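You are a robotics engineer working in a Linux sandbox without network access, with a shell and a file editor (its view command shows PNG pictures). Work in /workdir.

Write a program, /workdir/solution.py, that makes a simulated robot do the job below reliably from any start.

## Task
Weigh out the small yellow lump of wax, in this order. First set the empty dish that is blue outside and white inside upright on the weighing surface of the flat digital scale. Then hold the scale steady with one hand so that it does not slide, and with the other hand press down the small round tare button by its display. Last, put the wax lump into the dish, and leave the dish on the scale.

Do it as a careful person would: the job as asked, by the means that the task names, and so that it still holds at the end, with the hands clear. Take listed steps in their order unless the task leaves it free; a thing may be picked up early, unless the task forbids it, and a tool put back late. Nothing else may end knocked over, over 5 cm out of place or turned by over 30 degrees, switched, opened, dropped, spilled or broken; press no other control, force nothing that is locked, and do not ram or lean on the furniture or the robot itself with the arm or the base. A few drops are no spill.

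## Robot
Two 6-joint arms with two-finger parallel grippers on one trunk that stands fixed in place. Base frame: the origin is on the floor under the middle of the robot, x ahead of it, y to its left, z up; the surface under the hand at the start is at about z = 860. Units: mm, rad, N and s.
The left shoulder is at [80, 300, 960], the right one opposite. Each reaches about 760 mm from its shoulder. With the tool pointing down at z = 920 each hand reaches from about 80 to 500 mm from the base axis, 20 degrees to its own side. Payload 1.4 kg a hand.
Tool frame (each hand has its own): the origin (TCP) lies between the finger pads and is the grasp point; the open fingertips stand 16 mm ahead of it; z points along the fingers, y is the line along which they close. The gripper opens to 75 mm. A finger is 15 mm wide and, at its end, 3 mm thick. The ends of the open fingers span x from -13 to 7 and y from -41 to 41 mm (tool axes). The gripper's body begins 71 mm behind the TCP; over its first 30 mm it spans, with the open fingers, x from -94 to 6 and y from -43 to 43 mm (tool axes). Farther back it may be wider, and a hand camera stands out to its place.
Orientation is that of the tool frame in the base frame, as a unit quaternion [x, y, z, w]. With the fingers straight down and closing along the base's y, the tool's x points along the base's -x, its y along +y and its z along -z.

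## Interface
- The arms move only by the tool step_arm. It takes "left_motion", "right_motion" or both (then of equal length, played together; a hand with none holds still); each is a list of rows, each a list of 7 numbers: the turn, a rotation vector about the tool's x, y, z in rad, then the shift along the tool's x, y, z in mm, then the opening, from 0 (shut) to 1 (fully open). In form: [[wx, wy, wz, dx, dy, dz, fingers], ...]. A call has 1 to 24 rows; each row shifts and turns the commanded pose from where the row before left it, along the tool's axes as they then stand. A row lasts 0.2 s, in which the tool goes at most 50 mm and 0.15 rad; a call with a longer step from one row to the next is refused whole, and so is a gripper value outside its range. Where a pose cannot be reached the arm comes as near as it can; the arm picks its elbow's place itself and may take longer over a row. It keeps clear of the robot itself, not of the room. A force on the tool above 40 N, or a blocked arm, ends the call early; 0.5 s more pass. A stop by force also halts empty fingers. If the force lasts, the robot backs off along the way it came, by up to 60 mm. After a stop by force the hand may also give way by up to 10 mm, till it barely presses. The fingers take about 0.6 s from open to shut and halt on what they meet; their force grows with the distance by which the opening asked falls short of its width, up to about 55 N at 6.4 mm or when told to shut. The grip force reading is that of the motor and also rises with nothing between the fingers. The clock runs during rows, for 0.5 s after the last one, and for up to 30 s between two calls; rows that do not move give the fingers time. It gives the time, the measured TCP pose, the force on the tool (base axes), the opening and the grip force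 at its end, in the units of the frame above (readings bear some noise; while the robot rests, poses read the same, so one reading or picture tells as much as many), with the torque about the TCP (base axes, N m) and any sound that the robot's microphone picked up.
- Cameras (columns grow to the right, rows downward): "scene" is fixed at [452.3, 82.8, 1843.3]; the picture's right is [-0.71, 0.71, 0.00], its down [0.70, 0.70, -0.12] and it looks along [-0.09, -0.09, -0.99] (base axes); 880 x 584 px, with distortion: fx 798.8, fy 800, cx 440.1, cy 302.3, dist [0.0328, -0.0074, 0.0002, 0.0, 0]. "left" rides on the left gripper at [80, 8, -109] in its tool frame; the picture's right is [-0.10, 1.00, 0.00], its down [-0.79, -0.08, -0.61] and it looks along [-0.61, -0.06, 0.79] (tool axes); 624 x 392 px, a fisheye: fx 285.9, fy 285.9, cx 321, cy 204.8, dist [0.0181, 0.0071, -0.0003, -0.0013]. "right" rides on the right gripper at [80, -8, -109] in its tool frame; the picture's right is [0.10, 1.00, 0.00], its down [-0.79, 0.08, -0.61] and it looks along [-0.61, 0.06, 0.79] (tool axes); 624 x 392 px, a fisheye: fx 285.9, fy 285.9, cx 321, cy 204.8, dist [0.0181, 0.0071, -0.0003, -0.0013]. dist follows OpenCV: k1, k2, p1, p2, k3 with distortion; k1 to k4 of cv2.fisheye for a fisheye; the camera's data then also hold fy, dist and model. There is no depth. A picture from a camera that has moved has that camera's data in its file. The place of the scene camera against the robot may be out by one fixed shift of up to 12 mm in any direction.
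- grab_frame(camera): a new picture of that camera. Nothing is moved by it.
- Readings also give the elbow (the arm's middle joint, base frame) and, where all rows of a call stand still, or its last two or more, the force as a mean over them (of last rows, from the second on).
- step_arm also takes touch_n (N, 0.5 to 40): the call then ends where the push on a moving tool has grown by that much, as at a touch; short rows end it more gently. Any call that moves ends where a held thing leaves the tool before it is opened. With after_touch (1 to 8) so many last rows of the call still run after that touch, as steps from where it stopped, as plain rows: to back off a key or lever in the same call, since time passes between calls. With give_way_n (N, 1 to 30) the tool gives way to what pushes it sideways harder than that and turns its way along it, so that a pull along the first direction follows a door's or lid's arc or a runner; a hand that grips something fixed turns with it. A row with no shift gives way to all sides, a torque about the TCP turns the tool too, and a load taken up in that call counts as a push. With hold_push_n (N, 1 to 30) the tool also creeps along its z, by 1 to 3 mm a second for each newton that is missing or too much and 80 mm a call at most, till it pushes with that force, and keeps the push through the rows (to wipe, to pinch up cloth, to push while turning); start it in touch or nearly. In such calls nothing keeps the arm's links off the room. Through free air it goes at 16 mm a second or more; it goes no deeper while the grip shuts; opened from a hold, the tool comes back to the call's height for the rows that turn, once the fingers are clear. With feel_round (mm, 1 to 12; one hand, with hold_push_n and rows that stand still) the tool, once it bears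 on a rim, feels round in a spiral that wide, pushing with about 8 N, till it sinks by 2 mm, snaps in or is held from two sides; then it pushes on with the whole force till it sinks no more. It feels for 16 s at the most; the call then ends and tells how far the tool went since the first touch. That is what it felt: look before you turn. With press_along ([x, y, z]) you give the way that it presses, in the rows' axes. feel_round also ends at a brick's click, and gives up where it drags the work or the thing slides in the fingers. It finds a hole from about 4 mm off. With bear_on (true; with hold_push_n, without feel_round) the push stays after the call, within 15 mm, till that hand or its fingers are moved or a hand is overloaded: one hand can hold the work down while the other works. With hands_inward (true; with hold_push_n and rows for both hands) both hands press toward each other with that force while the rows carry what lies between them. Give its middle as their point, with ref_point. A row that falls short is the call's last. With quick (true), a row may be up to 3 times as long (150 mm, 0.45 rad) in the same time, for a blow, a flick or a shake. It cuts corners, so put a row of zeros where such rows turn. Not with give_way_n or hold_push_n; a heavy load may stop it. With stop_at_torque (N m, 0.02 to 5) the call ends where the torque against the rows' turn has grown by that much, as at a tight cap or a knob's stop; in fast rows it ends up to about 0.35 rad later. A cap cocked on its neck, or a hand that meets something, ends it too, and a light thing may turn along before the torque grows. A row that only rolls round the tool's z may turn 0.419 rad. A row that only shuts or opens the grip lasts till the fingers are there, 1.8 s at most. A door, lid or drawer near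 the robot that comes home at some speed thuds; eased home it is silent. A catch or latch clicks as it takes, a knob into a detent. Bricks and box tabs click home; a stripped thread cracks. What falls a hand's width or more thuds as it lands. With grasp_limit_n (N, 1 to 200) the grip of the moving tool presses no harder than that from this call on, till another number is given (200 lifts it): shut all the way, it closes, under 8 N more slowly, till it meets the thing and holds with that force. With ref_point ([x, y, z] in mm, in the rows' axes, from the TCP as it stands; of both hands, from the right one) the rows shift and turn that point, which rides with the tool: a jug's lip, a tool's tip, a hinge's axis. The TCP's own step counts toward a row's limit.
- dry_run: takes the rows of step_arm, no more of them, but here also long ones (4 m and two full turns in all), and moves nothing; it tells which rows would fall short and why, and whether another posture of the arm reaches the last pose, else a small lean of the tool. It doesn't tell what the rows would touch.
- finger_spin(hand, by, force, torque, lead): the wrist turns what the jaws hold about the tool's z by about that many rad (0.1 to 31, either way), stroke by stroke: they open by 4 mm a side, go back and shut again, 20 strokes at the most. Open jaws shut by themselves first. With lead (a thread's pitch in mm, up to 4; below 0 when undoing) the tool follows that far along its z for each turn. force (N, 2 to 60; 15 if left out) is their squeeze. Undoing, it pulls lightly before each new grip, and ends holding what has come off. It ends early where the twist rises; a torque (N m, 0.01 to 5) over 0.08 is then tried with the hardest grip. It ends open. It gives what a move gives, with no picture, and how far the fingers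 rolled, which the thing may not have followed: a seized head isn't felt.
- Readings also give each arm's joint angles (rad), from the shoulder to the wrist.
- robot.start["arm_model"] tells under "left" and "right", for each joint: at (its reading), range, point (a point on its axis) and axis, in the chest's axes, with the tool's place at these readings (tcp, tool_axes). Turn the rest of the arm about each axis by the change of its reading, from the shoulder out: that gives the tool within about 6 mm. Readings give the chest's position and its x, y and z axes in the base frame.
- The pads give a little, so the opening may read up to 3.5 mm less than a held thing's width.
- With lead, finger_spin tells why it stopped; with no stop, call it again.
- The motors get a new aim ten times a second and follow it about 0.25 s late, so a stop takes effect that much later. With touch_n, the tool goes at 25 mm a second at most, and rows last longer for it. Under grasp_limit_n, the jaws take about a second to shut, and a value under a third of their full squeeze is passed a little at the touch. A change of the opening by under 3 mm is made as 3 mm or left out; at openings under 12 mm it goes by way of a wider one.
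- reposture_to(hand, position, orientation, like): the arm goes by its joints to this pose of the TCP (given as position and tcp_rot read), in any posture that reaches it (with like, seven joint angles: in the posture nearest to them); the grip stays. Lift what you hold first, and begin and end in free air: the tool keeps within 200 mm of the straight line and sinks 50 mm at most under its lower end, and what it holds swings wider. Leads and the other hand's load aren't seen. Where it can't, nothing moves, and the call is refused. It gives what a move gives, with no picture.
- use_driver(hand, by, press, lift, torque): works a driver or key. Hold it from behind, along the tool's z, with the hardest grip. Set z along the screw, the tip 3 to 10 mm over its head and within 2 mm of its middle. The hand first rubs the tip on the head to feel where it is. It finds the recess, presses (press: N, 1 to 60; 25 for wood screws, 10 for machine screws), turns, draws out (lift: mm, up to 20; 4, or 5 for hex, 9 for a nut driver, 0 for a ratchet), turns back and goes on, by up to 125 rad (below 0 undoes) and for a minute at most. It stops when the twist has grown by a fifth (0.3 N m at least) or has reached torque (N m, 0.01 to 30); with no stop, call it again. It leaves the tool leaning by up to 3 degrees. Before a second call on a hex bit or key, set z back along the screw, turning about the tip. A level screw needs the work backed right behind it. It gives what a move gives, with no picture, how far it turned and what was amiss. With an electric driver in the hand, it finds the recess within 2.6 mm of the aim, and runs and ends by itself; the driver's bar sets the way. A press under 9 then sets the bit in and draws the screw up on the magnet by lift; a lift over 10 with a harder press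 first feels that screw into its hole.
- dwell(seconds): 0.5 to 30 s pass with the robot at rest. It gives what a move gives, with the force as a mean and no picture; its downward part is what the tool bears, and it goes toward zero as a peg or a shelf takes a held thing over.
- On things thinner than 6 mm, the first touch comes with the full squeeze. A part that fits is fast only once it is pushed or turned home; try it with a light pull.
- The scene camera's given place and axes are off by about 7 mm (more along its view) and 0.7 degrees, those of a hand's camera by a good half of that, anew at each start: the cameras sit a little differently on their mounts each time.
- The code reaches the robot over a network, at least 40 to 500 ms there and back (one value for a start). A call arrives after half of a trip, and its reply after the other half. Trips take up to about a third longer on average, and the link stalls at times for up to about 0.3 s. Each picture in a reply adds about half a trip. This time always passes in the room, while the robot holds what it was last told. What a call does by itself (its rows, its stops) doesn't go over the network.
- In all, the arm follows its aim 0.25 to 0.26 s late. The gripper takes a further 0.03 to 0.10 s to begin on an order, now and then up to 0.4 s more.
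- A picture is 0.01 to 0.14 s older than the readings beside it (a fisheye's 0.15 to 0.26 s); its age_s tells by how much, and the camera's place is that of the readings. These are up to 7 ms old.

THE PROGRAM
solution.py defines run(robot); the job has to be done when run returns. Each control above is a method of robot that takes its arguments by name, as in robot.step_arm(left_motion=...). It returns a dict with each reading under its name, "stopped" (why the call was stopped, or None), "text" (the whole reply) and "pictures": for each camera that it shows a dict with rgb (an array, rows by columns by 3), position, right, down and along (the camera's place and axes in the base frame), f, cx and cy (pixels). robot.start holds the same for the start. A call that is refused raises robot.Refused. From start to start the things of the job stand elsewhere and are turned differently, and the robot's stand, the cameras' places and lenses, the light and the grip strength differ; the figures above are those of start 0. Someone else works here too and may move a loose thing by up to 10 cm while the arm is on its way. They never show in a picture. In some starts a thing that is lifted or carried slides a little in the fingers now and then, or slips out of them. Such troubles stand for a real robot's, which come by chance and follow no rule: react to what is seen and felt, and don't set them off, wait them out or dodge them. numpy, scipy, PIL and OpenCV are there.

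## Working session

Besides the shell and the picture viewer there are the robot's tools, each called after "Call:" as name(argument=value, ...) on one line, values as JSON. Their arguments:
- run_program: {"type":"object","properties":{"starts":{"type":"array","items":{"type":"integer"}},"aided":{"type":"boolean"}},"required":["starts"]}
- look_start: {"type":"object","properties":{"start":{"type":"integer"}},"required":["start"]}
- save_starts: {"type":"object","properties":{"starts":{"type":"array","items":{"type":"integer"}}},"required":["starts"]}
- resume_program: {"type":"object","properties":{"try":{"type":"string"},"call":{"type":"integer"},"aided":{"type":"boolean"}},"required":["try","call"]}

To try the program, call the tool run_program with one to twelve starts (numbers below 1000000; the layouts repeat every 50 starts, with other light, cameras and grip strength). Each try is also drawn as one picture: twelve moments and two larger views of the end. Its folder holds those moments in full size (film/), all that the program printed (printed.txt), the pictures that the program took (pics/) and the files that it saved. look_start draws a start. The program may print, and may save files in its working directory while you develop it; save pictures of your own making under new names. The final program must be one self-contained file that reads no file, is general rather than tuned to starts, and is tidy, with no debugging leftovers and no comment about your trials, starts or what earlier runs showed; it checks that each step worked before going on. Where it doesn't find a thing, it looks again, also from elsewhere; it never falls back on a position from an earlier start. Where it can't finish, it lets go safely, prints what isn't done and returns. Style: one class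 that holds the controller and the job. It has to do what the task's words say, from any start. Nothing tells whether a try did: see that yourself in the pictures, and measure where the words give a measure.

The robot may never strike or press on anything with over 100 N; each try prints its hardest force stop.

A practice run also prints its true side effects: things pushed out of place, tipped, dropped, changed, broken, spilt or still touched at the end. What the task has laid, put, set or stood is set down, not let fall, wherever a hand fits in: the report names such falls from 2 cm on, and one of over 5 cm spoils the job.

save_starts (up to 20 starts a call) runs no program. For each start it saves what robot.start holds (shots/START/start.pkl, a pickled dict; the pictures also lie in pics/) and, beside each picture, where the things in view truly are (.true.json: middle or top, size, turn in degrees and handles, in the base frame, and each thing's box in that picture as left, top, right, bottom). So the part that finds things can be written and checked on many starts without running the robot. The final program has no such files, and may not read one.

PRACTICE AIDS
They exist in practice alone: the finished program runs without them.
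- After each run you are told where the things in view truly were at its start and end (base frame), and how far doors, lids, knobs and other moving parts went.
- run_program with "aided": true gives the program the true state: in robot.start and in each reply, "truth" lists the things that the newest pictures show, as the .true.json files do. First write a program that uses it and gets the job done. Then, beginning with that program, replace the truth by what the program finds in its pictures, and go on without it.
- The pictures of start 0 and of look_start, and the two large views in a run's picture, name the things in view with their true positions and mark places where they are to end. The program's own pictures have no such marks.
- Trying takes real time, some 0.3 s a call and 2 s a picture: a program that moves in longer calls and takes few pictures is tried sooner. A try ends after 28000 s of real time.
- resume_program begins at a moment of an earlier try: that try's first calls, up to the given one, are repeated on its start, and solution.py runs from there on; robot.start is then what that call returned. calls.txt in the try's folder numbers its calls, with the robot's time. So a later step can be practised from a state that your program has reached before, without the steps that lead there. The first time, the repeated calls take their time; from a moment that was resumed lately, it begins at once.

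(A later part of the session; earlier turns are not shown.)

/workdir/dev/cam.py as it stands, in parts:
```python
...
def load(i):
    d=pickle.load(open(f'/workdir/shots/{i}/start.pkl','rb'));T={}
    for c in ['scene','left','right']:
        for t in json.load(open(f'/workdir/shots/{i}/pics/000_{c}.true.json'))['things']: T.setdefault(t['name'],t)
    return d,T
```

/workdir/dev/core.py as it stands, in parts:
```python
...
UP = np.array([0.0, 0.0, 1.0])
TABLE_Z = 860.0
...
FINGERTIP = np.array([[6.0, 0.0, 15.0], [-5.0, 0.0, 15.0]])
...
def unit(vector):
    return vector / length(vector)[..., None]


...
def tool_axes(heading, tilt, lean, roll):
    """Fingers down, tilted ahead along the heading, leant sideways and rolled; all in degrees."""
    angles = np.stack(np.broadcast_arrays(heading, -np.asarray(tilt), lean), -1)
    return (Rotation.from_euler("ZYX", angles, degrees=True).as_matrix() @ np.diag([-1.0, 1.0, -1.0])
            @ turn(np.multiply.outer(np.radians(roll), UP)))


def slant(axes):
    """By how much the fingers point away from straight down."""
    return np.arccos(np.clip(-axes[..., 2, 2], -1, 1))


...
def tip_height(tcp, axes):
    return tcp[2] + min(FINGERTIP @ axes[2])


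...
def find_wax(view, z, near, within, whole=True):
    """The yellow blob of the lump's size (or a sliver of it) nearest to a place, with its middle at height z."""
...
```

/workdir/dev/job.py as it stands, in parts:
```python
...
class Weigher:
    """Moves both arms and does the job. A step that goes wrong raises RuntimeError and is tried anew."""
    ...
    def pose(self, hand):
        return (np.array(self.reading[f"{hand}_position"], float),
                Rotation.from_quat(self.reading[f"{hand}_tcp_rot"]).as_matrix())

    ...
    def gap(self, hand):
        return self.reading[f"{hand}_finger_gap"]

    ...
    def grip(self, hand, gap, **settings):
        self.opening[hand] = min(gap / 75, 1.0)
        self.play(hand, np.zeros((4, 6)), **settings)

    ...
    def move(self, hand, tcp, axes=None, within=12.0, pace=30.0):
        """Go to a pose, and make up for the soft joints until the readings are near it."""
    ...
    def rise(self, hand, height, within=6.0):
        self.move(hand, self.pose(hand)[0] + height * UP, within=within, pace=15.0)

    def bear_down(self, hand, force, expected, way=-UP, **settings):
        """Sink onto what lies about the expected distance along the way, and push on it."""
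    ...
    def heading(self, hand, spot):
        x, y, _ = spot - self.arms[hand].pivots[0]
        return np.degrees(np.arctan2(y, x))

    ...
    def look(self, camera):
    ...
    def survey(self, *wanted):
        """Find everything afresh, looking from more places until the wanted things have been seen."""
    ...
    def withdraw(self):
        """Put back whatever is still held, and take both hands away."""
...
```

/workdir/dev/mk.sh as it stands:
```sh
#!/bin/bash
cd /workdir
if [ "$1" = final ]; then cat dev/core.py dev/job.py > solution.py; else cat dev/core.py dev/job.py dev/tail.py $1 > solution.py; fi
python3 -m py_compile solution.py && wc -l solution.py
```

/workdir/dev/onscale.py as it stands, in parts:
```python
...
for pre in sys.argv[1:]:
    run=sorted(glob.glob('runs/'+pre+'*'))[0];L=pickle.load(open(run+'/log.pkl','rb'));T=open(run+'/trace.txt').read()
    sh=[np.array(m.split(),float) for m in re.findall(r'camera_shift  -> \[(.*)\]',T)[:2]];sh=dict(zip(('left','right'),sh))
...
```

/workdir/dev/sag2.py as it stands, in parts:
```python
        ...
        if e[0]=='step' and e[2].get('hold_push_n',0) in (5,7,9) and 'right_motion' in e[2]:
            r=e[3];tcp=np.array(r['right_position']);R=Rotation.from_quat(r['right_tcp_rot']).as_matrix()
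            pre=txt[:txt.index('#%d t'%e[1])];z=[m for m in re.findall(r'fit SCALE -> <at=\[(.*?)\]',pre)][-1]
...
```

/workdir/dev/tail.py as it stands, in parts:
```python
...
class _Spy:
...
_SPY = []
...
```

```bash
cd /workdir; cat > dev/us.py <<'E'
import sys,cv2,glob,os,numpy as np,json
ims=[]
for spec in sys.argv[1:]:
    pre,a,b=spec.split(':');run=sorted(glob.glob('runs/'+pre+'*'))[0]
    for f in sorted(glob.glob(run+'/pics/*.png')):
        n=int(os.path.basename(f)[:3])
        if int(a)<=n<=int(b):
            im=cv2.imread(f)
            im=cv2.resize(im,(380,280),interpolation=cv2.INTER_AREA) if 'scene' in f else im[20:300,130:510].copy()
            cv2.putText(im,'%s %s'%(pre[9:],os.path.basename(f)[:5]),(4,16),0,0.5,(0,0,255),2);ims.append(im)
while len(ims)%5: ims.append(ims[0]*0)
cv2.imwrite('viz/a.png',np.vstack([np.hstack(ims[i:i+5]) for i in range(0,len(ims),5)]))
E
ls runs/048_start1019/pics | grep png | tr '\n' ' '; python3 dev/us.py 048_start1019:70:135; grep -n 'dwell\|grab' runs/048_start1019/calls.txt | cut -d: -f2 | tr '\n' ';'
```

```text
000_left.png 000_right.png 000_scene.png 007_scene.png 013_right.png 016_right.png 020_right.png 029_right.png 037_scene.png 043_left.png 045_left.png 052_right.png 055_right.png 071_scene.png 075_right.png 077_right.png 085_right.png 092_right.png 098_scene.png 102_right.png 104_scene.png 108_right.png 110_scene.png 114_right.png 116_scene.png 119_right.png 122_scene.png 125_right.png 128_scene.png 131_right.png 134_scene.png 137_right.png 140_scene.png 143_right.png 146_scene.png 149_right.png 152_scene.png 5 10.7 s grab_frame;9 26.9 s grab_frame;11 29.1 s grab_frame;14 35.0 s grab_frame;21 48.8 s grab_frame;27 65.6 s grab_frame;31 82.5 s grab_frame;33 85.0 s grab_frame;38 97.2 s grab_frame;40 99.9 s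 grab_frame;45 110.3 s dwell;52 126.2 s grab_frame;55 137.8 s grab_frame;57 139.8 s grab_frame;64 150.9 s grab_frame;70 160.8 s grab_frame;75 172.1 s grab_frame;78 183.4 s grab_frame;80 188.4 s grab_frame;83 199.7 s grab_frame;85 204.7 s grab_frame;88 215.8 s grab_frame;90 220.7 s grab_frame;93 231.8 s grab_frame;95 236.8 s grab_frame;98 247.9 s grab_frame;100 252.9 s grab_frame;103 263.9 s grab_frame;105 268.9 s grab_frame;108 280.0 s grab_frame;110 285.0 s grab_frame;113 296.0 s grab_frame;115 301.0 s grab_frame;118 312.0 s grab_frame;120 316.9 s grab_frame;
```

View /workdir/viz/a.png

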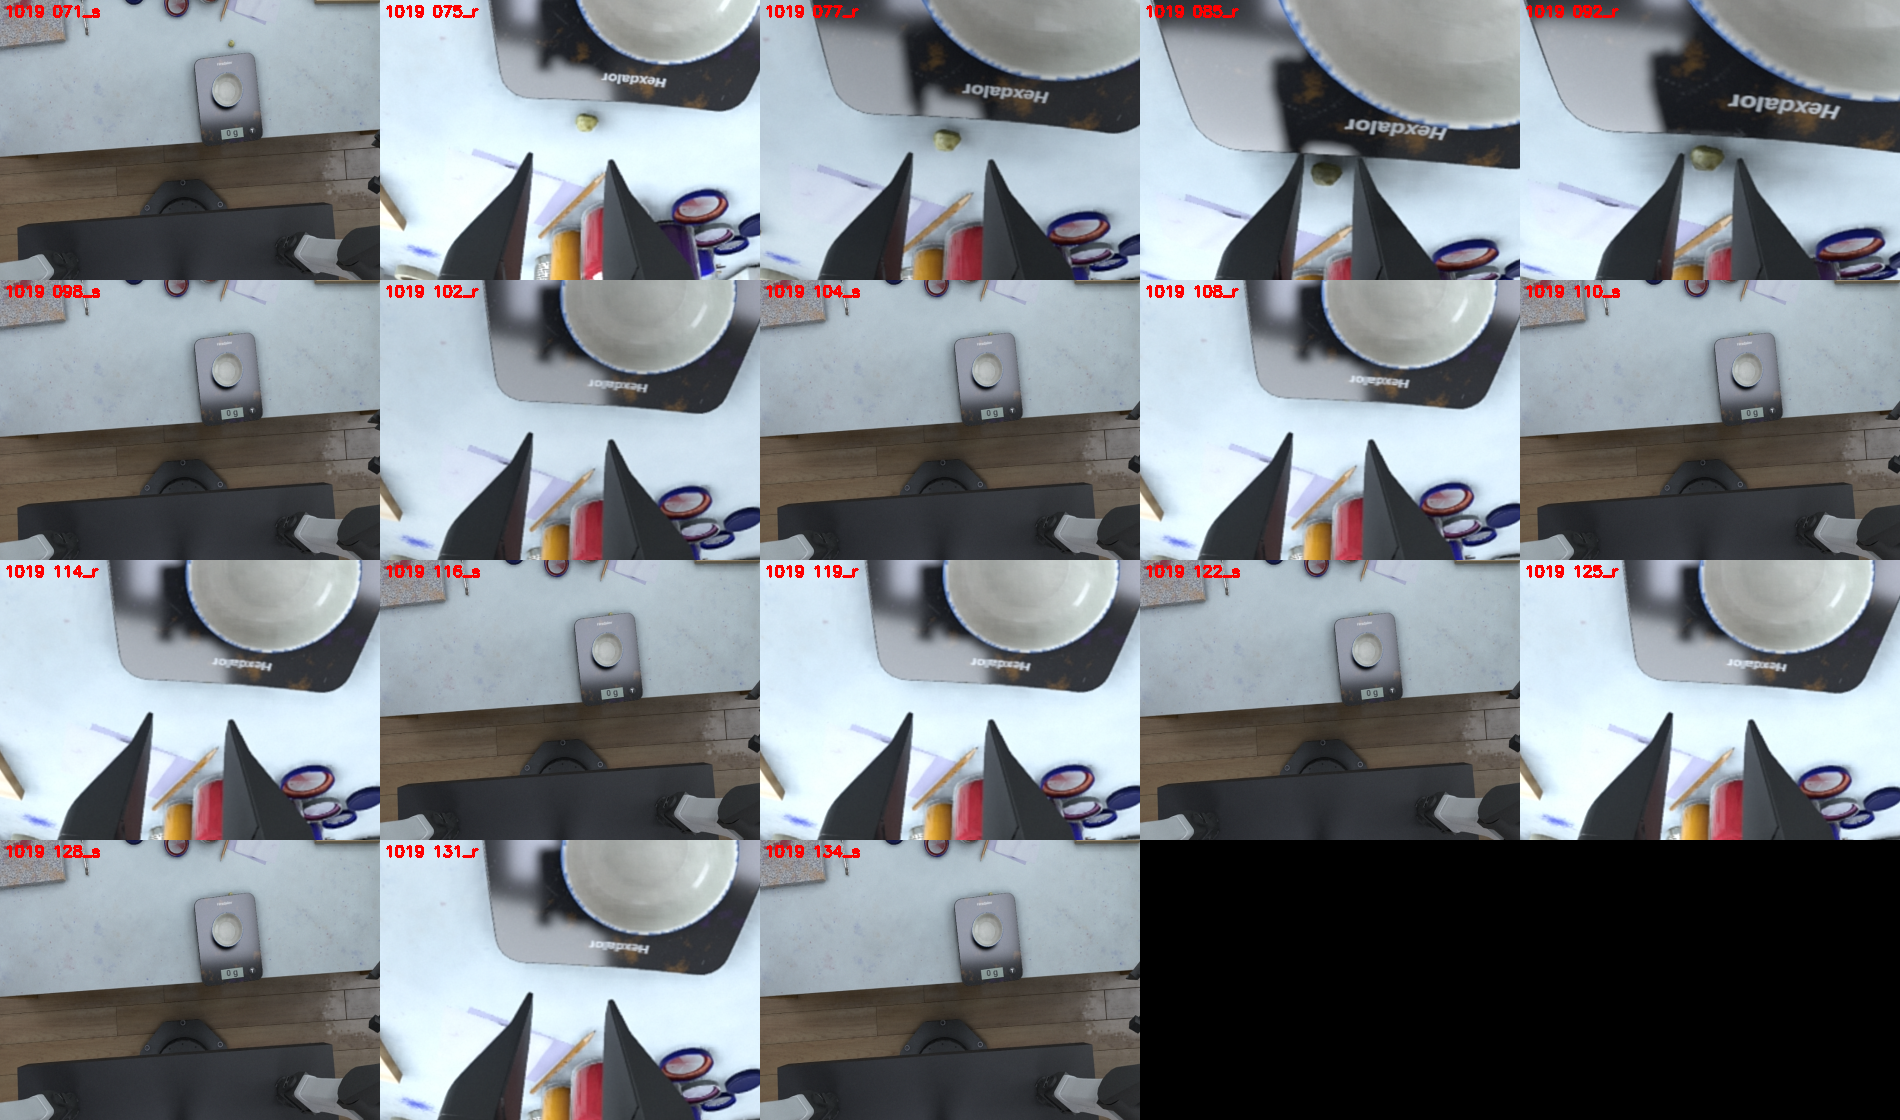

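```bash
cd /workdir; grep -n 'find_wax(self.look\|^PINCH' dev/job_b*.py dev/core_b*.py dev/exp1[0-5].py dev/exp[5-9].py dev/v[01].py | cut -c1-200; head -40 dev/exp13.py; ls -la dev/exp1*.py | awk '{print $5,$8,$9}'
```

```text
dev/job_b4.py:424:            wax = find_wax(self.look(hand), tcp[2] + min(FINGERTIP @ axes[2]), wax.at, 160) or wax
dev/job_b5.py:435:            wax = find_wax(self.look(hand), tip_height(tcp, axes), wax.at, 160) or wax
dev/core_b1.py:42:PINCH = np.array([-0.5, 0.0, 10.0])
dev/core_b2.py:42:PINCH = np.array([-0.5, 0.0, 10.0])
dev/core_b3.py:44:PINCH = np.array([-0.5, 0.0, 10.0])
dev/core_b4.py:44:PINCH = np.array([-0.5, 0.0, 10.0])
dev/core_b5.py:45:PINCH = np.array([-0.5, 0.0, 10.0])

def run(robot):
    _SPY.append(_Spy(robot)); W=Weigher(_SPY[0]); h='right'
    try:
        W.withdraw(); W.survey("scale","dish","wax")
        W.grip(h,40); wax=W.wax
        for tilt in (24,0):
            axes=tool_axes(W.heading(h,wax.at),tilt,0,0)
            def plan(w): return SimpleNamespace(tcp=np.r_[w.at[:2],TABLE_Z]-(axes@PINCH)*[1,1,0]-min(FINGERTIP@axes[2])*UP,axes=axes)
            W.grip(h,40)
            W.move(h,plan(wax).tcp+30*UP,axes,within=6.)
            wax=W.locate_wax(W.look(h),wax,865)
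            W.move(h,plan(wax).tcp+16*UP,axes,within=2.5,pace=10.)
            def rep(s):
                tcp,R=W.pose(h); v=W.look(h); z=tcp[2]+min(FINGERTIP@R[2])
                a=(W.locate_wax(v,wax,z).at-tcp)@R
                print(tilt,s,tcp,'zt%.1f'%z,a[:2],W.reading['right_force'],file=_G,flush=True)
            W.bear_down(h,1,16); rep('b1')
            W.grip(h,27); rep('27')
            W.bear_down(h,1,0); rep('b1')
            W.bear_down(h,4,0); rep('b4')
            W.bear_down(h,4,0,bear_on=True); rep('b4on')
            W.bear_down(h,10,0,bear_on=True); rep('b10on')
            W.bear_down(h,1,0); rep('b1')
            if tilt:
                t=W.pose(h)[0]
                W.move('left',np.array([330,100,960.]))
                ax=tool_axes(-80,35,0,0)
                try:
                    W.move('left',np.array([t[0]-70,t[1]+135,925]),ax); W.look('left')
                except RuntimeError as e: print(e)
                W.park('left')
            W.grip(h,40); W.rise(h,25)
    except Exception: print(_tb.format_exc()[-300:])
    _pickle.dump(_LOG, open('log.pkl', 'wb'))
_G=open('res.txt','w')
664 00:45 dev/exp10.py
209 00:47 dev/exp11.py
2062 01:27 dev/exp12.py
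1653 01:34 dev/exp13.py
88 01:38 dev/exp14.py
996 01:49 dev/exp15.py
2760 22:51 dev/exp1_body.py
```

```bash
cd /workdir; for f in runs/*/res.txt; do echo $f; cut -c1-150 $f | head -22; done 2>/dev/null | tail -75; cat dev/exp15.py
```

```text
runs/029_start1/res.txt
A [6.  0.1] 0.0 0 dz-0.2 18
B [13.7 -2.4] 0.0 0 dz14.2 -2
A [ 3.  -1.6] 0.0 0 dz16.2 -1
B [ 0.3 -3. ] 0.0 0 dz16.1 -2
A [6.5 0.7] 0.5 0 dz21.4 -3
B [ 8.9 -0.4] 0.0 0 dz-0.7 43
A [-0.9 -0.4] 1.0 0 dz15.9 1
B [ 0.4 -2. ] 0.0 0 dz16.2 -1
A [ 9.6 -1.6] 0.2 0 dz0.1 2
B [4.1 2.1] 0.0 0 dz15.3 -2
A [-18.3  -0.2] 0.0 0 dz17.6 1
B [-7.1  2.2] 0.0 0 dz-0.1 -64
A [ 1.2 -0.2] 13.2 0 dz0.4 -10
B [ 3.9 -1. ] 0.0 0 dz16.9 -2
runs/029_start17/res.txt
A [ 5.  -0.9] 15.8 15.8 dz-0.1 -6
B [6.2 1.8] 16.0 16.0 dz-1.3 -4
A [-0.8  0.9] 0.0 0 dz14.2 0
B [-6.9  1.5] 0.0 0 dz14.9 -1
A [13.4 -0.7] 0.0 0 dz17.0 -3
B [ 7.3 -0.4] 0.2 0 dz-0.2 8
A [-3.7  2.6] 13.7 0.0 dz0.0 -2
B [-4.3  1. ] 14.7 0 dz-0.1 -5
A [10.9 -1.7] 0.0 0 dz0.2 2
B [11.1 -1.8] 0.0 0 dz-0.2 5
A [-2.2 -1.4] 0.0 0 dz15.5 -0
B [-6.5  0.6] 13.4 13.2 dz-0.2 -6
A [3.2 1.4] 14.9 14.9 dz0.0 -4
B [ 2.5 -0.5] 15.3 15.3 dz-0.1 -7
runs/029_start27/res.txt
A [4.8 1. ] 15.2 15.2 dz0.0 -1
B [7.1 0.9] 15.2 15.2 dz-0.4 -1
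A [0.6 0.1] 1.0 0 dz14.2 -4
B [-2.5  1.1] 15.2 0 dz-0.6 -24
A [ 8.2 -1.4] 0.0 0 dz-0.4 6
B [5.5 0.5] 0.0 0 dz8.4 -0
A [-6.2 -2.5] 0.0 0 dz0.1 -14
B [-5.1 -0.4] 13.2 0 dz0.2 -3
A [10.9 -1.1] 0.0 0 dz1.8 11
B [10.7  0.3] 0.0 0 dz-1.2 3
A [-6.3 -1.1] 12.9 0 dz-0.2 -1
B [-6.7  0.1] 12.9 0 dz-0.5 -12
A [ 1.  -0.4] 13.9 0 dz1.4 -9
B [ 5.5 -1.2] 0.0 0 dz9.8 -0
runs/030_start0/res.txt
24 b1 [ 502.8 -307.7  879.5] zt863.4 [ 3.3 -1.4] [1.0, -0.2, 4.3]
24 27 [ 503.  -306.3  879.2] zt863.1 [ 3.  -3.6] [-2.2, 0.5, 2.3]
24 b1 [ 503.  -306.1  879.1] zt863.0 [ 3.2 -3.6] [-1.5, -0.9, 4.9]
24 b4 [ 503.1 -306.1  878.8] zt862.7 [ 3.2 -3.6] [0.0, 0.4, 6.2]
24 b4on [ 503.1 -306.2  878.8] zt862.7 [ 3.6 -3.6] [-0.5, -0.3, 6.4]
24 b10on [ 502.9 -306.1  878.3] zt862.2 [ 3.5 -3.7] [0.4, -0.2, 11.5]
24 b1 [ 502.8 -306.3  878.8] zt862.7 [ 3.5 -3.5] [-1.9, -0.8, 5.3]
0 b1 [ 504.9 -311.6  875.8] zt860.7 [-1.5 -0.5] [7.4, 0.1, 5.7]
0 27 [ 504.5 -312.   875.8] zt860.7 [-1.1  0.3] [-0.8, -0.9, 1.2]
0 b1 [ 504.8 -312.1  875.6] zt860.5 [-1.2  0.2] [3.8, -0.2, 4.9]
0 b4 [ 505.  -312.1  875.6] zt860.5 [-1.   0.3] [5.8, -0.2, 6.6]
0 b4on [ 505.  -312.1  875.6] zt860.5 [-0.9  0.3] [6.4, 0.3, 6.5]
0 b10on [ 504.7 -312.   874.7] zt859.5 [-1.1  0.5] [6.9, 0.8, 11.2]
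0 b1 [ 504.5 -311.9  875.1] zt859.9 [-1.  0.] [-7.8, 0.1, 3.7]
runs/030_start20/res.txt
24 b1 [ 499.5 -377.3  878.2] zt862.1 [2.3 3.4] [0.6, 0.1, 3.8]
24 27 [ 499.3 -379.   877.7] zt861.6 [2.3 4.5] [2.4, -1.9, 4.7]
24 b1 [ 499.3 -379.   877.5] zt861.4 [2.1 4.5] [1.3, -0.2, 4.3]
24 b4 [ 499.4 -379.   877.3] zt861.2 [2.2 4.5] [1.7, -0.9, 6.7]
24 b4on [ 499.4 -379.   877.3] zt861.2 [2.4 4.4] [1.4, -1.0, 7.1]
24 b10on [ 499.2 -379.   876.8] zt860.7 [2.2 4.6] [0.9, -1.8, 10.2]
24 b1 [ 499.1 -378.9  877.3] zt861.2 [2.1 4.5] [-3.5, 0.4, 6.1]
0 b1 [ 502.  -379.7  876. ] zt860.9 [-1.7  2.1] [6.9, -1.7, 5.4]
0 27 [ 502.3 -380.1  875.9] zt860.7 [-1.5  2.9] [6.4, -2.1, 4.0]
0 b1 [ 502.3 -380.1  875.9] zt860.7 [-1.4  2.9] [7.7, -0.3, 3.3]
0 b4 [ 502.4 -380.1  875.7] zt860.5 [-1.5  2.9] [10.9, -1.6, 6.9]
0 b4on [ 502.3 -380.1  875.6] zt860.4 [-1.5  3. ] [8.5, -1.4, 5.3]
0 b10on [ 502.4 -380.4  875. ] zt859.8 [-1.2  3.2] [8.1, -1.4, 9.5]
0 b1 [ 502.1 -380.3  875.3] zt860.1 [-1.3  3.2] [-2.0, 0.7, 4.0]

_pw=Weigher.place_wax
_S={}
def _place(s):
    T={t['name']:t for t in s.robot.start['truth']}
    key=int(T['pigment scale']['centre'][0]),int(T['pigment scale']['centre'][1])
    todo=_S.setdefault('todo',{(500,-21):['R','dR'],(546,-103):['dN','R'],(548,-66):['dF','N'],(498,-12):['F','dL'],(470,-30):['B','F'],(532,-93):['dR','RF']}[key])
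    if not todo: return _pw(s)
    h='right'; s.take_wax(h); k=todo.pop(0)
    loc={'R':(96,0),'F':(20,121),'N':(20,-121),'B':(55,-86),'RF':(90,112)}
    if k in loc: spot=spot_on(s.scale,np.r_[loc[k],0])
    else: spot=s.dish.at+50*np.array({'R':(0,-1,0),'N':(-1,0,0),'F':(1,0,0),'L':(0,1,0)}[k[1]])
    p=s.pinch_posture(h,np.r_[spot[:2],925],20,in_dish=True)
    s.carry(h,np.r_[s.pose(h)[0][:2],p.tcp[2]]); s.carry(h,p.tcp,p.axes,within=3.)
    if k in loc: s.carry(h,p.tcp-(40 if k!='B' else 35)*UP,p.axes,within=3.)
    else: s.carry(h,p.tcp-12*UP,p.axes,within=3.)
    s.grip(h,30); s.load[h]=None; print('dropped at',k)
Weigher.place_wax=_place
```

```bash
cd /workdir; cat > dev/exp16.py <<'E'

def run(robot):
    _SPY.append(_Spy(robot)); W=Weigher(_SPY[0]); h='right'
    rng=np.random.default_rng(int(abs(robot.start['right_position'][0])*10))
    try:
        W.withdraw(); W.survey("scale","dish","wax")
        wax=W.wax; home=wax.at.copy()
        for k in range(18):
            tilt=(14,27,39)[k//6]; aim=(-5,-2,1,4,7,10)[k%6]+rng.uniform(-1.5,1.5)
            axes=tool_axes(W.heading(h,wax.at),tilt,0,0); ahead=unit(axes[:,2]*[1,1,0])
            def plan(w): return np.r_[w.at[:2],TABLE_Z]-axes@FINGERTIP[0]-aim*ahead
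            W.grip(h,40)
            W.move(h,plan(wax)+45*UP-15*ahead,axes,within=6.)
            wax=find_wax(W.look(h),866,wax.at,160)
            if wax is None: break
            over=plan(wax)+17*UP
            for t in range(3):
                W.move(h,over,axes,within=2.5,pace=10.); over=W.pose(h)[0]
                W.bear_down(h,1,16); W.grip(h,27)
                tcp,R=W.pose(h); v=W.look(h); z=tip_height(tcp,R)
                w=find_wax(v,z+5,wax.at,160)
                if w is None: break
                wax=w; ah=unit(R[:,2]*[1,1,0]); off=(w.at-tcp-R@FINGERTIP[0])*[1,1,0]
                a,l=off@ah,off@R[:,1]
                if abs(a-aim)<3.5 and abs(l)<5 or t==2: break
                over=np.r_[(over+off-aim*ah)[:2],tcp[2]+14]; W.grip(h,40); W.rise(h,14)
            g1=g2=0; note=''
            try:
                W.grip(h,0,grasp_limit_n=8); g1=W.gap(h)
                if g1>5:
                    W.move(h,tcp+12*UP,within=8.,pace=16.); W.grip(h,0); W.move(h,tcp+20*UP,within=8.,pace=16.); g2=W.gap(h)
            except RuntimeError as e: note='left'
            if g2>5:
                t2,R2=W.pose(h); w=find_wax(W.look(h),tip_height(t2,R2)+5,t2,60,whole=False)
                note='held a %.1f'%((w.at-t2-R2@FINGERTIP[0])@unit(R2[:,2]*[1,1,0])) if w else 'held'
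                try:
                    W.move(h,np.r_[home[:2]-(R2@FINGERTIP[0])[:2],t2[2]],within=8.,pace=16.); wax.at=home.copy()
                    W.bear_down(h,1,20)
                except RuntimeError as e: note+=' then left'
            print('%.0f a %.1f l %.1f zt %.1f g %.1f %.1f %s'%(np.degrees(slant(R)),a,l,z,g1,g2,note),file=_G,flush=True)
            W.grip(h,30); W.rise(h,25)
    except Exception: print(_tb.format_exc()[-300:])
    _pickle.dump(_LOG, open('log.pkl', 'wb'))
_G=open('res.txt','w')
E
dev/mk.sh dev/exp16.py
```

```text
1167 solution.py
```

Call:
run_program(starts=[2,52,20,17], aided=true)

```text
start 2: the program ran to its end; ended at 793 s after 419 calls; force stops 0; side effects: none; picture: runs/049_start2/film.png
truly, at the start (base frame, mm): weighing dish middle [685.0, 192.0, 875.0], turned 83.0 degrees; pigment scale pan top [612.0, -34.0, 878.0], turned -55.0 degrees; pigment scale middle [597.0, -44.0, 869.0], turned -55.0 degrees; pigment scale tare button middle [559.0, -139.0, 879.0], slid to -0.0 (shut 0.0, open 2.0); wax lump middle [510.0, -244.0, 865.0], turned 166.0 degrees
truly, at the end (base frame, mm): weighing dish middle [685.0, 192.0, 875.0], turned 83.0 degrees; pigment scale pan top [612.0, -34.0, 878.0], turned -55.0 degrees; pigment scale middle [597.0, -44.0, 869.0], turned -55.0 degrees; pigment scale tare button middle [559.0, -139.0, 879.0], slid to -0.0 (shut 0.0, open 2.0); wax lump middle [551.0, -265.0, 865.0], turned 110.0 degrees; white tissue middle [847.0, -224.0, 861.0], its own corners [[818.0, -150.0, 861.0], [777.0, -262.0, 860.0], [875.0, -298.0, 860.0], [916.0, -186.0, 862.0]], 100% lying open; lilac tissue middle [849.0, -203.0, 860.0], its own corners [[827.0, -126.0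, 860.0], [776.0, -234.0, 860.0], [871.0, -279.0, 860.0], [922.0, -171.0, 860.0]], 100% lying open; pencil middle [871.0, -142.0, 863.0], turned 157.0 degrees; red pigment jar middle [882.0, -83.0, 917.0], turned -90.0 degrees; mortar middle [636.0, 760.0, 905.0], turned -60.0 degrees; birch painting panel middle [880.0, -470.0, 869.0], turned -94.0 degrees; red-stained jar lid middle [847.0, 13.0, 865.0], turned 90.0 degrees; ochre pigment jar middle [944.0, -128.0, 918.0], turned -90.0 degrees
truly, parts that move: pigment scale tare button slides from 0 (shut) to 2 (open) mm: -0 at the start, -0 to -0 on the way, -0 at the end

start 52: the program ran to its end; ended at 649 s after 383 calls; force stops 0; side effects: none; picture: runs/049_start52/film.png
truly, at the start (base frame, mm): weighing dish middle [685.0, 192.0, 875.0], turned 83.0 degrees; pigment scale pan top [612.0, -34.0, 878.0], turned -55.0 degrees; pigment scale middle [597.0, -44.0, 869.0], turned -55.0 degrees; pigment scale tare button middle [559.0, -139.0, 879.0], slid to -0.0 (shut 0.0, open 2.0); wax lump middle [510.0, -244.0, 865.0], turned 166.0 degrees
truly, at the end (base frame, mm): weighing dish middle [685.0, 192.0, 875.0], turned 83.0 degrees; pigment scale pan top [612.0, -34.0, 878.0], turned -55.0 degrees; pigment scale middle [597.0, -44.0, 869.0], turned -55.0 degrees; pigment scale tare button middle [559.0, -139.0, 879.0], slid to -0.0 (shut 0.0, open 2.0); wax lump middle [578.0, -248.0, 865.0], turned 163.0 degrees; white tissue middle [847.0, -224.0, 861.0], its own corners [[818.0, -150.0, 861.0], [777.0, -262.0, 860.0], [875.0, -298.0, 860.0], [916.0, -186.0, 862.0]], 100% lying open; lilac tissue middle [849.0, -203.0, 860.0], its own corners [[827.0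, -126.0, 860.0], [776.0, -234.0, 860.0], [871.0, -279.0, 860.0], [922.0, -171.0, 860.0]], 100% lying open; pencil middle [871.0, -142.0, 863.0], turned 157.0 degrees; red pigment jar middle [882.0, -83.0, 917.0], turned -90.0 degrees; birch painting panel middle [880.0, -470.0, 869.0], turned -94.0 degrees; red-stained jar lid middle [847.0, 13.0, 865.0], turned 90.0 degrees; ochre pigment jar middle [944.0, -128.0, 918.0], turned -90.0 degrees; mortar middle [636.0, 760.0, 905.0], turned -60.0 degrees; dried dye root middle [956.0, -133.0, 951.0], turned -115.0 degrees; dried dye root middle [962.0, -138.0, 952.0], turned -119.0 degrees; violet pigment jar middle [920.0, -8.0, 917.0], turned -90.0 degrees
truly, parts that move: pigment scale tare button slides from 0 (shut) to 2 (open) mm: -0 at the start, -0 to -0 on the way, -0 at the end

start 20: the program ran to its end; ended at 35 s after 18 calls; force stops 0; side effects: wax lump on the floor; picture: runs/049_start20/film.png
truly, at the start (base frame, mm): weighing dish middle [722.0, 70.0, 875.0], turned -65.0 degrees; pigment scale pan top [607.0, -110.0, 878.0], turned -92.0 degrees; pigment scale middle [589.0, -109.0, 869.0], turned -92.0 degrees; pigment scale tare button middle [501.0, -161.0, 879.0], slid to -0.0 (shut 0.0, open 2.0); wax lump middle [505.0, -377.0, 865.0], turned 42.0 degrees; white tissue middle [797.0, -274.0, 861.0], its own corners [[768.0, -200.0, 861.0], [727.0, -312.0, 860.0], [825.0, -348.0, 860.0], [866.0, -236.0, 862.0]], 100% lying open; lilac tissue middle [799.0, -253.0, 860.0], its own corners [[777.0, -176.0, 860.0], [726.0, -284.0, 860.0], [821.0, -329.0, 860.0], [872.0, -221.0, 860.0]], 100% lying open; porcelain muller middle [735.0, 560.0, 911.0], turned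 -90.0 degrees; granite grinding slab middle [815.0, 385.0, 870.0], turned -87.0 degrees; pigment spoon middle [800.0, 225.0, 867.0], turned 5.0 degrees; pencil middle [821.0, -192.0, 863.0], turned 157.0 degrees; mortar middle [586.0, 710.0, 905.0], turned -60.0 degrees
truly, at the end (base frame, mm): weighing dish middle [722.0, 70.0, 875.0], turned -65.0 degrees; pigment scale pan top [607.0, -110.0, 878.0], turned -92.0 degrees; pigment scale middle [589.0, -109.0, 869.0], turned -92.0 degrees; pigment scale tare button middle [501.0, -161.0, 879.0], slid to -0.0 (shut 0.0, open 2.0); wax lump middle [456.0, -360.0, 4.0], turned 152.0 degrees; white tissue middle [797.0, -274.0, 861.0], its own corners [[768.0, -200.0, 861.0], [727.0, -312.0, 860.0], [825.0, -348.0, 860.0], [866.0, -236.0, 862.0]], 100% lying open; lilac tissue middle [799.0, -253.0, 860.0], its own corners [[777.0, -176.0, 860.0], [726.0, -284.0, 860.0], [821.0, -329.0, 860.0], [872.0, -221.0, 860.0]], 100% lying open; mortar middle [586.0, 710.0, 905.0], turned -60.0 degrees; birch painting panel middle [830.0, -520.0, 869.0], turned -94.0 degrees; pencil middle [821.0, -192.0, 863.0], turned 157.0 degrees; batch stamp middle [680.0, -720.0, 899.0], turned -90.0 degrees; recipe card middle [530.0, -780.0, 860.0], its own corners [[488.0, -719.0, 860.0], [497.0, -846.0, 860.0], [572.0, -841.0, 860.0], [563.0, -714.0, 860.0]], 100% lying open; red pigment jar middle [832.0, -133.0, 917.0], turned -90.0 degrees; porcelain muller middle [735.0, 560.0, 911.0], turned -90.0 degrees; ochre pigment jar middle [894.0, -178.0, 918.0], turned -90.0 degrees
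truly, parts that move: pigment scale tare button slides from 0 (shut) to 2 (open) mm: -0 at the start, -0 to -0 on the way, -0 at the end

start 17: the program ran to its end; ended at 349 s after 206 calls; force stops 0; side effects: none; picture: runs/049_start17/film.png
truly, at the start (base frame, mm): weighing dish middle [592.0, 281.0, 875.0], turned 156.0 degrees; pigment scale pan top [584.0, -36.0, 878.0], turned -83.0 degrees; pigment scale middle [566.0, -38.0, 869.0], turned -83.0 degrees; pigment scale tare button middle [488.0, -104.0, 879.0], slid to -0.0 (shut 0.0, open 2.0); wax lump middle [524.0, -306.0, 865.0], turned 138.0 degrees; recipe card middle [530.0, -680.0, 860.0], its own corners [[488.0, -619.0, 860.0], [497.0, -746.0, 860.0], [572.0, -741.0, 860.0], [563.0, -614.0, 860.0]], 100% lying open; white tissue middle [797.0, -174.0, 861.0], its own corners [[768.0, -100.0, 861.0], [727.0, -212.0, 860.0], [825.0, -248.0, 860.0], [866.0, -136.0, 862.0]], 100% lying open; pigment spoon middle [800.0, 325.0, 867.0], turned 5.0 degrees; lilac tissue middle [799.0, -153.0, 860.0], its own corners [[777.0, -76.0, 860.0], [726.0, -184.0, 860.0], [821.0, -229.0, 860.0], [872.0, -121.0, 860.0]], 100% lying open; batch stamp middle [680.0, -620.0, 899.0], turned -90.0 degrees
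truly, at the end (base frame, mm): weighing dish middle [592.0, 281.0, 875.0], turned 156.0 degrees; pigment scale pan top [584.0, -36.0, 878.0], turned -83.0 degrees; pigment scale middle [566.0, -38.0, 869.0], turned -83.0 degrees; pigment scale tare button middle [488.0, -104.0, 879.0], slid to -0.0 (shut 0.0, open 2.0); wax lump middle [754.0, -404.0, 864.0], turned -98.0 degrees; white tissue middle [797.0, -174.0, 861.0], its own corners [[768.0, -100.0, 861.0], [727.0, -212.0, 860.0], [825.0, -248.0, 860.0], [866.0, -136.0, 862.0]], 100% lying open; lilac tissue middle [799.0, -153.0, 860.0], its own corners [[777.0, -76.0, 860.0], [726.0, -184.0, 860.0], [821.0, -229.0, 860.0], [872.0, -121.0, 860.0]], 100% lying open; birch painting panel middle [830.0, -420.0, 869.0], turned -94.0 degrees; batch stamp middle [680.0, -620.0, 899.0], turned -90.0 degrees; recipe card middle [530.0, -680.0, 860.0], its own corners [[488.0, -619.0, 860.0], [497.0, -746.0, 860.0], [572.0, -741.0, 860.0], [563.0, -614.0, 860.0]], 100% lying open; pencil middle [821.0, -92.0, 863.0], turned 157.0 degrees; pestle middle [557.0, 829.0, 954.0], turned -34.0 degrees; mortar middle [586.0, 810.0, 905.0], turned -60.0 degrees; red pigment jar middle [832.0, -33.0, 917.0], turned -90.0 degrees; sponge middle [830.0, -620.0, 876.0]; ochre pigment jar middle [894.0, -78.0, 918.0], turned -90.0 degrees
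truly, parts that move: pigment scale tare button slides from 0 (shut) to 2 (open) mm: -0 at the start, -0 to -0 on the way, -0 at the end
```

```bash
cd /workdir; cat runs/049_*/res.txt | sort -k1,1n | awk '{b=($1<21)?1:($1<33)?2:3; print b,$0}' | sort -k1,1n -k4,4n | cut -d' ' -f2-; cat runs/049_start20/res.txt
```

```text
15 a -7.5 l -0.3 zt 859.8 g 0.0 0.0 
14 a -6.7 l 4.6 zt 861.1 g 0.0 0.0 
14 a -5.1 l 1.2 zt 859.8 g 15.0 15.0 held a -5.7
15 a -5.1 l -3.8 zt 859.1 g 0.4 0.0 
15 a -3.5 l -4.0 zt 858.8 g 14.7 14.7 held a -4.2
15 a -2.4 l -0.3 zt 859.8 g 15.4 15.4 held a -2.9
15 a -2.4 l -0.6 zt 859.8 g 15.2 15.2 held a -2.9
15 a -2.0 l 2.2 zt 859.6 g 15.0 15.0 held a -2.1
15 a -1.8 l -3.6 zt 859.2 g 14.7 14.7 held a -1.6
15 a -0.1 l 2.9 zt 859.8 g 15.4 15.4 held a 0.1
15 a 2.8 l -2.4 zt 859.0 g 14.7 13.0 held a 0.6
15 a 3.1 l 1.3 zt 859.9 g 15.4 15.4 held a 2.1
14 a 5.8 l -2.1 zt 858.9 g 14.3 13.4 held a 3.7
15 a 6.4 l 0.0 zt 859.7 g 14.0 13.1 held a 2.9
14 a 6.5 l -0.3 zt 859.8 g 14.3 13.6 held a 6.0 then left
14 a 6.7 l -0.0 zt 859.7 g 14.0 13.1 held a 3.1
15 a 6.8 l -3.5 zt 859.0 g 14.1 13.2 held a 5.1
15 a 8.9 l 0.3 zt 859.6 g 14.0 13.5 held a 12.0
15 a 9.9 l 1.9 zt 859.8 g 13.5 13.5 held a 15.2
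28 a -6.8 l -1.2 zt 857.1 g 14.9 14.9 held a -5.3
28 a -6.4 l 0.0 zt 859.0 g 15.0 15.0 held a -5.6
28 a -6.2 l 1.3 zt 858.8 g 15.0 15.0 held a -3.5
28 a -1.6 l 0.7 zt 858.9 g 14.6 0.0 left
27 a -1.3 l 0.4 zt 857.0 g 8.4 8.4 held a 2.6
28 a -0.8 l 0.4 zt 858.8 g 13.0 13.0 held a 6.0
27 a -0.1 l 2.4 zt 856.9 g 14.1 13.7 held a 1.4
28 a 1.3 l 0.0 zt 858.7 g 13.5 0.0 left
28 a 1.5 l -0.2 zt 858.8 g 13.1 0.0 left
28 a 2.0 l 2.7 zt 858.6 g 0.0 0.0 
28 a 5.0 l -0.3 zt 858.8 g 0.0 0.0 
28 a 6.1 l 3.1 zt 858.9 g 0.0 0.0 
28 a 6.3 l -0.6 zt 857.0 g 6.7 6.7 held a 9.9
27 a 7.4 l 1.2 zt 858.7 g 0.0 0.0 
27 a 7.8 l 1.2 zt 857.2 g 13.9 13.9 held a 7.1
28 a 8.4 l -1.0 zt 859.0 g 0.0 0.0 
28 a 9.8 l 0.5 zt 858.8 g 0.0 0.0 
28 a 13.7 l 0.8 zt 857.1 g 0.6 0.0 
39 a -6.6 l -0.6 zt 858.2 g 13.5 0.0 left
40 a -6.0 l 0.3 zt 858.2 g 0.0 0.0 
40 a -3.2 l 0.8 zt 858.3 g 0.0 0.0 
39 a -1.4 l -0.5 zt 858.2 g 0.0 0.0 
39 a 0.5 l -1.3 zt 858.4 g 0.8 0.0 
40 a 3.3 l 2.1 zt 858.1 g 0.0 0.0 
40 a 3.5 l 0.9 zt 858.2 g 0.0 0.0 
40 a 6.3 l 0.2 zt 858.3 g 0.0 0.0 
39 a 6.4 l 1.6 zt 858.4 g 0.0 0.0 
40 a 6.5 l 0.1 zt 858.0 g 0.0 0.0 
40 a 6.7 l -0.1 zt 857.9 g 0.0 0.0 
40 a 9.1 l 0.6 zt 858.1 g 0.0 0.0 
14 a -6.7 l 4.6 zt 861.1 g 0.0 0.0 
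```

```bash
cd /workdir; cat > dev/pin.py <<'E'
import sys,pickle,glob,json,numpy as np,cv2,re
sys.path.insert(0,'dev')
from core import *
np.set_printoptions(precision=1,suppress=True,linewidth=200)
ims=[]
for pre in sys.argv[2:]:
    run=sorted(glob.glob('runs/'+pre))[0];L=pickle.load(open(run+'/log.pkl','rb'));res=open(run+'/res.txt').read().split('\n')
    ls=[e for e in L if e[0]=='look'];files=sorted(glob.glob(run+'/pics/*.png'));F=dict(zip([e[1] for e in ls],files[len(files)-len(ls):]))
    pinches=[e for e in L if e[0]=='step' and e[2].get('grasp_limit_n')==8]
    for e,r in zip(pinches,res):
        if int(r.split()[0])<int(sys.argv[1]): continue
        b=[l for l in ls if l[1]<e[1]][-1];a=[l for l in ls if l[1]>e[1]]
        def W(l): return np.array([t['centre'] for t in l[4] if t['name']=='wax lump'][0])
        tcp=np.array(b[3]['right_position']);R=Rotation.from_quat(b[3]['right_tcp_rot']).as_matrix();ah=unit(R[:,2]*[1,1,0])
        try: d=(W(a[0])-W(b))@ah
        except Exception: d=np.nan
        print(r,'| true a %.1f'%((W(b)-tcp-R@FINGERTIP[0])@ah),'moved %.0f'%d,'tcp change in shut',np.array(e[3]['right_position'])-tcp)
        im=cv2.resize(cv2.imread(F[b[1]])[130:230,260:380],None,fx=2.6,fy=2.6,interpolation=cv2.INTER_CUBIC);cv2.putText(im,' '.join(r.split()[:3]+r.split()[8:10]),(4,16),0,0.5,(0,0,255),2);ims.append(im)
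while len(ims)%6: ims.append(ims[0]*0)
cv2.imwrite('viz/a.png',np.vstack([np.hstack(ims[i:i+6]) for i in range(0,len(ims),6)]))
E
python3 dev/pin.py 20 049_start2 049_start52
```

```text
28 a -6.2 l 1.3 zt 858.8 g 15.0 15.0 held a -3.5 | true a 2.5 moved 1 tcp change in shut [0.1 0.  0. ]
28 a -6.4 l 0.0 zt 859.0 g 15.0 15.0 held a -5.6 | true a 3.5 moved -1 tcp change in shut [ 0.6 -1.3 -0.2]
28 a 2.0 l 2.7 zt 858.6 g 0.0 0.0  | true a 11.4 moved 15 tcp change in shut [1.1 0.6 1.3]
28 a 1.5 l -0.2 zt 858.8 g 13.1 0.0 left | true a 10.0 moved 4 tcp change in shut [ 1.2 -0.5  0.2]
28 a 5.0 l -0.3 zt 858.8 g 0.0 0.0  | true a 14.9 moved 10 tcp change in shut [ 1.5 -0.1 -0.2]
28 a 9.8 l 0.5 zt 858.8 g 0.0 0.0  | true a 18.1 moved 5 tcp change in shut [ 1.1  0.2 -0.1]
40 a -3.2 l 0.8 zt 858.3 g 0.0 0.0  | true a 15.1 moved 0 tcp change in shut [ 0.2 -0.7 -0.3]
39 a -1.4 l -0.5 zt 858.2 g 0.0 0.0  | true a 16.9 moved 0 tcp change in shut [ 1.2 -0.3 -0.3]
40 a 3.3 l 2.1 zt 858.1 g 0.0 0.0  | true a 22.5 moved 0 tcp change in shut [ 0.8 -0.8 -0.1]
40 a 6.5 l 0.1 zt 858.0 g 0.0 0.0  | true a 27.0 moved 0 tcp change in shut [1.  0.4 0. ]
40 a 9.1 l 0.6 zt 858.1 g 0.0 0.0  | true a 29.7 moved 0 tcp change in shut [0.8 1.3 0. ]
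40 a 6.7 l -0.1 zt 857.9 g 0.0 0.0  | true a 25.2 moved nan tcp change in shut [1.1 0.  0.1]
28 a -1.6 l 0.7 zt 858.9 g 14.6 0.0 left | true a 5.3 moved 6 tcp change in shut [ 0.9 -1.1  0.4]
28 a 1.3 l 0.0 zt 858.7 g 13.5 0.0 left | true a 8.9 moved 5 tcp change in shut [0.8 0.  0.4]
28 a -0.8 l 0.4 zt 858.8 g 13.0 13.0 held a 6.0 | true a 6.2 moved 0 tcp change in shut [ 0.3 -0.3  0. ]
27 a 7.4 l 1.2 zt 858.7 g 0.0 0.0  | true a 13.9 moved 14 tcp change in shut [0.3 0.5 0.1]
28 a 8.4 l -1.0 zt 859.0 g 0.0 0.0  | true a 15.2 moved 8 tcp change in shut [ 0.6 -0.7 -0.2]
28 a 6.1 l 3.1 zt 858.9 g 0.0 0.0  | true a 11.6 moved 9 tcp change in shut [1.5 1.3 0.1]
39 a -6.6 l -0.6 zt 858.2 g 13.5 0.0 left | true a 5.2 moved 4 tcp change in shut [ 0.4 -0.5  0.1]
40 a -6.0 l 0.3 zt 858.2 g 0.0 0.0  | true a 5.4 moved 17 tcp change in shut [ 0.6  0.8 -0.1]
39 a 0.5 l -1.3 zt 858.4 g 0.8 0.0  | true a 11.7 moved 5 tcp change in shut [ 0.9  0.7 -0.1]
40 a 3.5 l 0.9 zt 858.2 g 0.0 0.0  | true a 14.7 moved 1 tcp change in shut [ 0.3 -0.5 -0.1]
40 a 6.3 l 0.2 zt 858.3 g 0.0 0.0  | true a 18.8 moved 0 tcp change in shut [ 0.6 -0.7 -0.1]
39 a 6.4 l 1.6 zt 858.4 g 0.0 0.0  | true a 18.3 moved nan tcp change in shut [ 0.6 -0.7 -0.2]
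```

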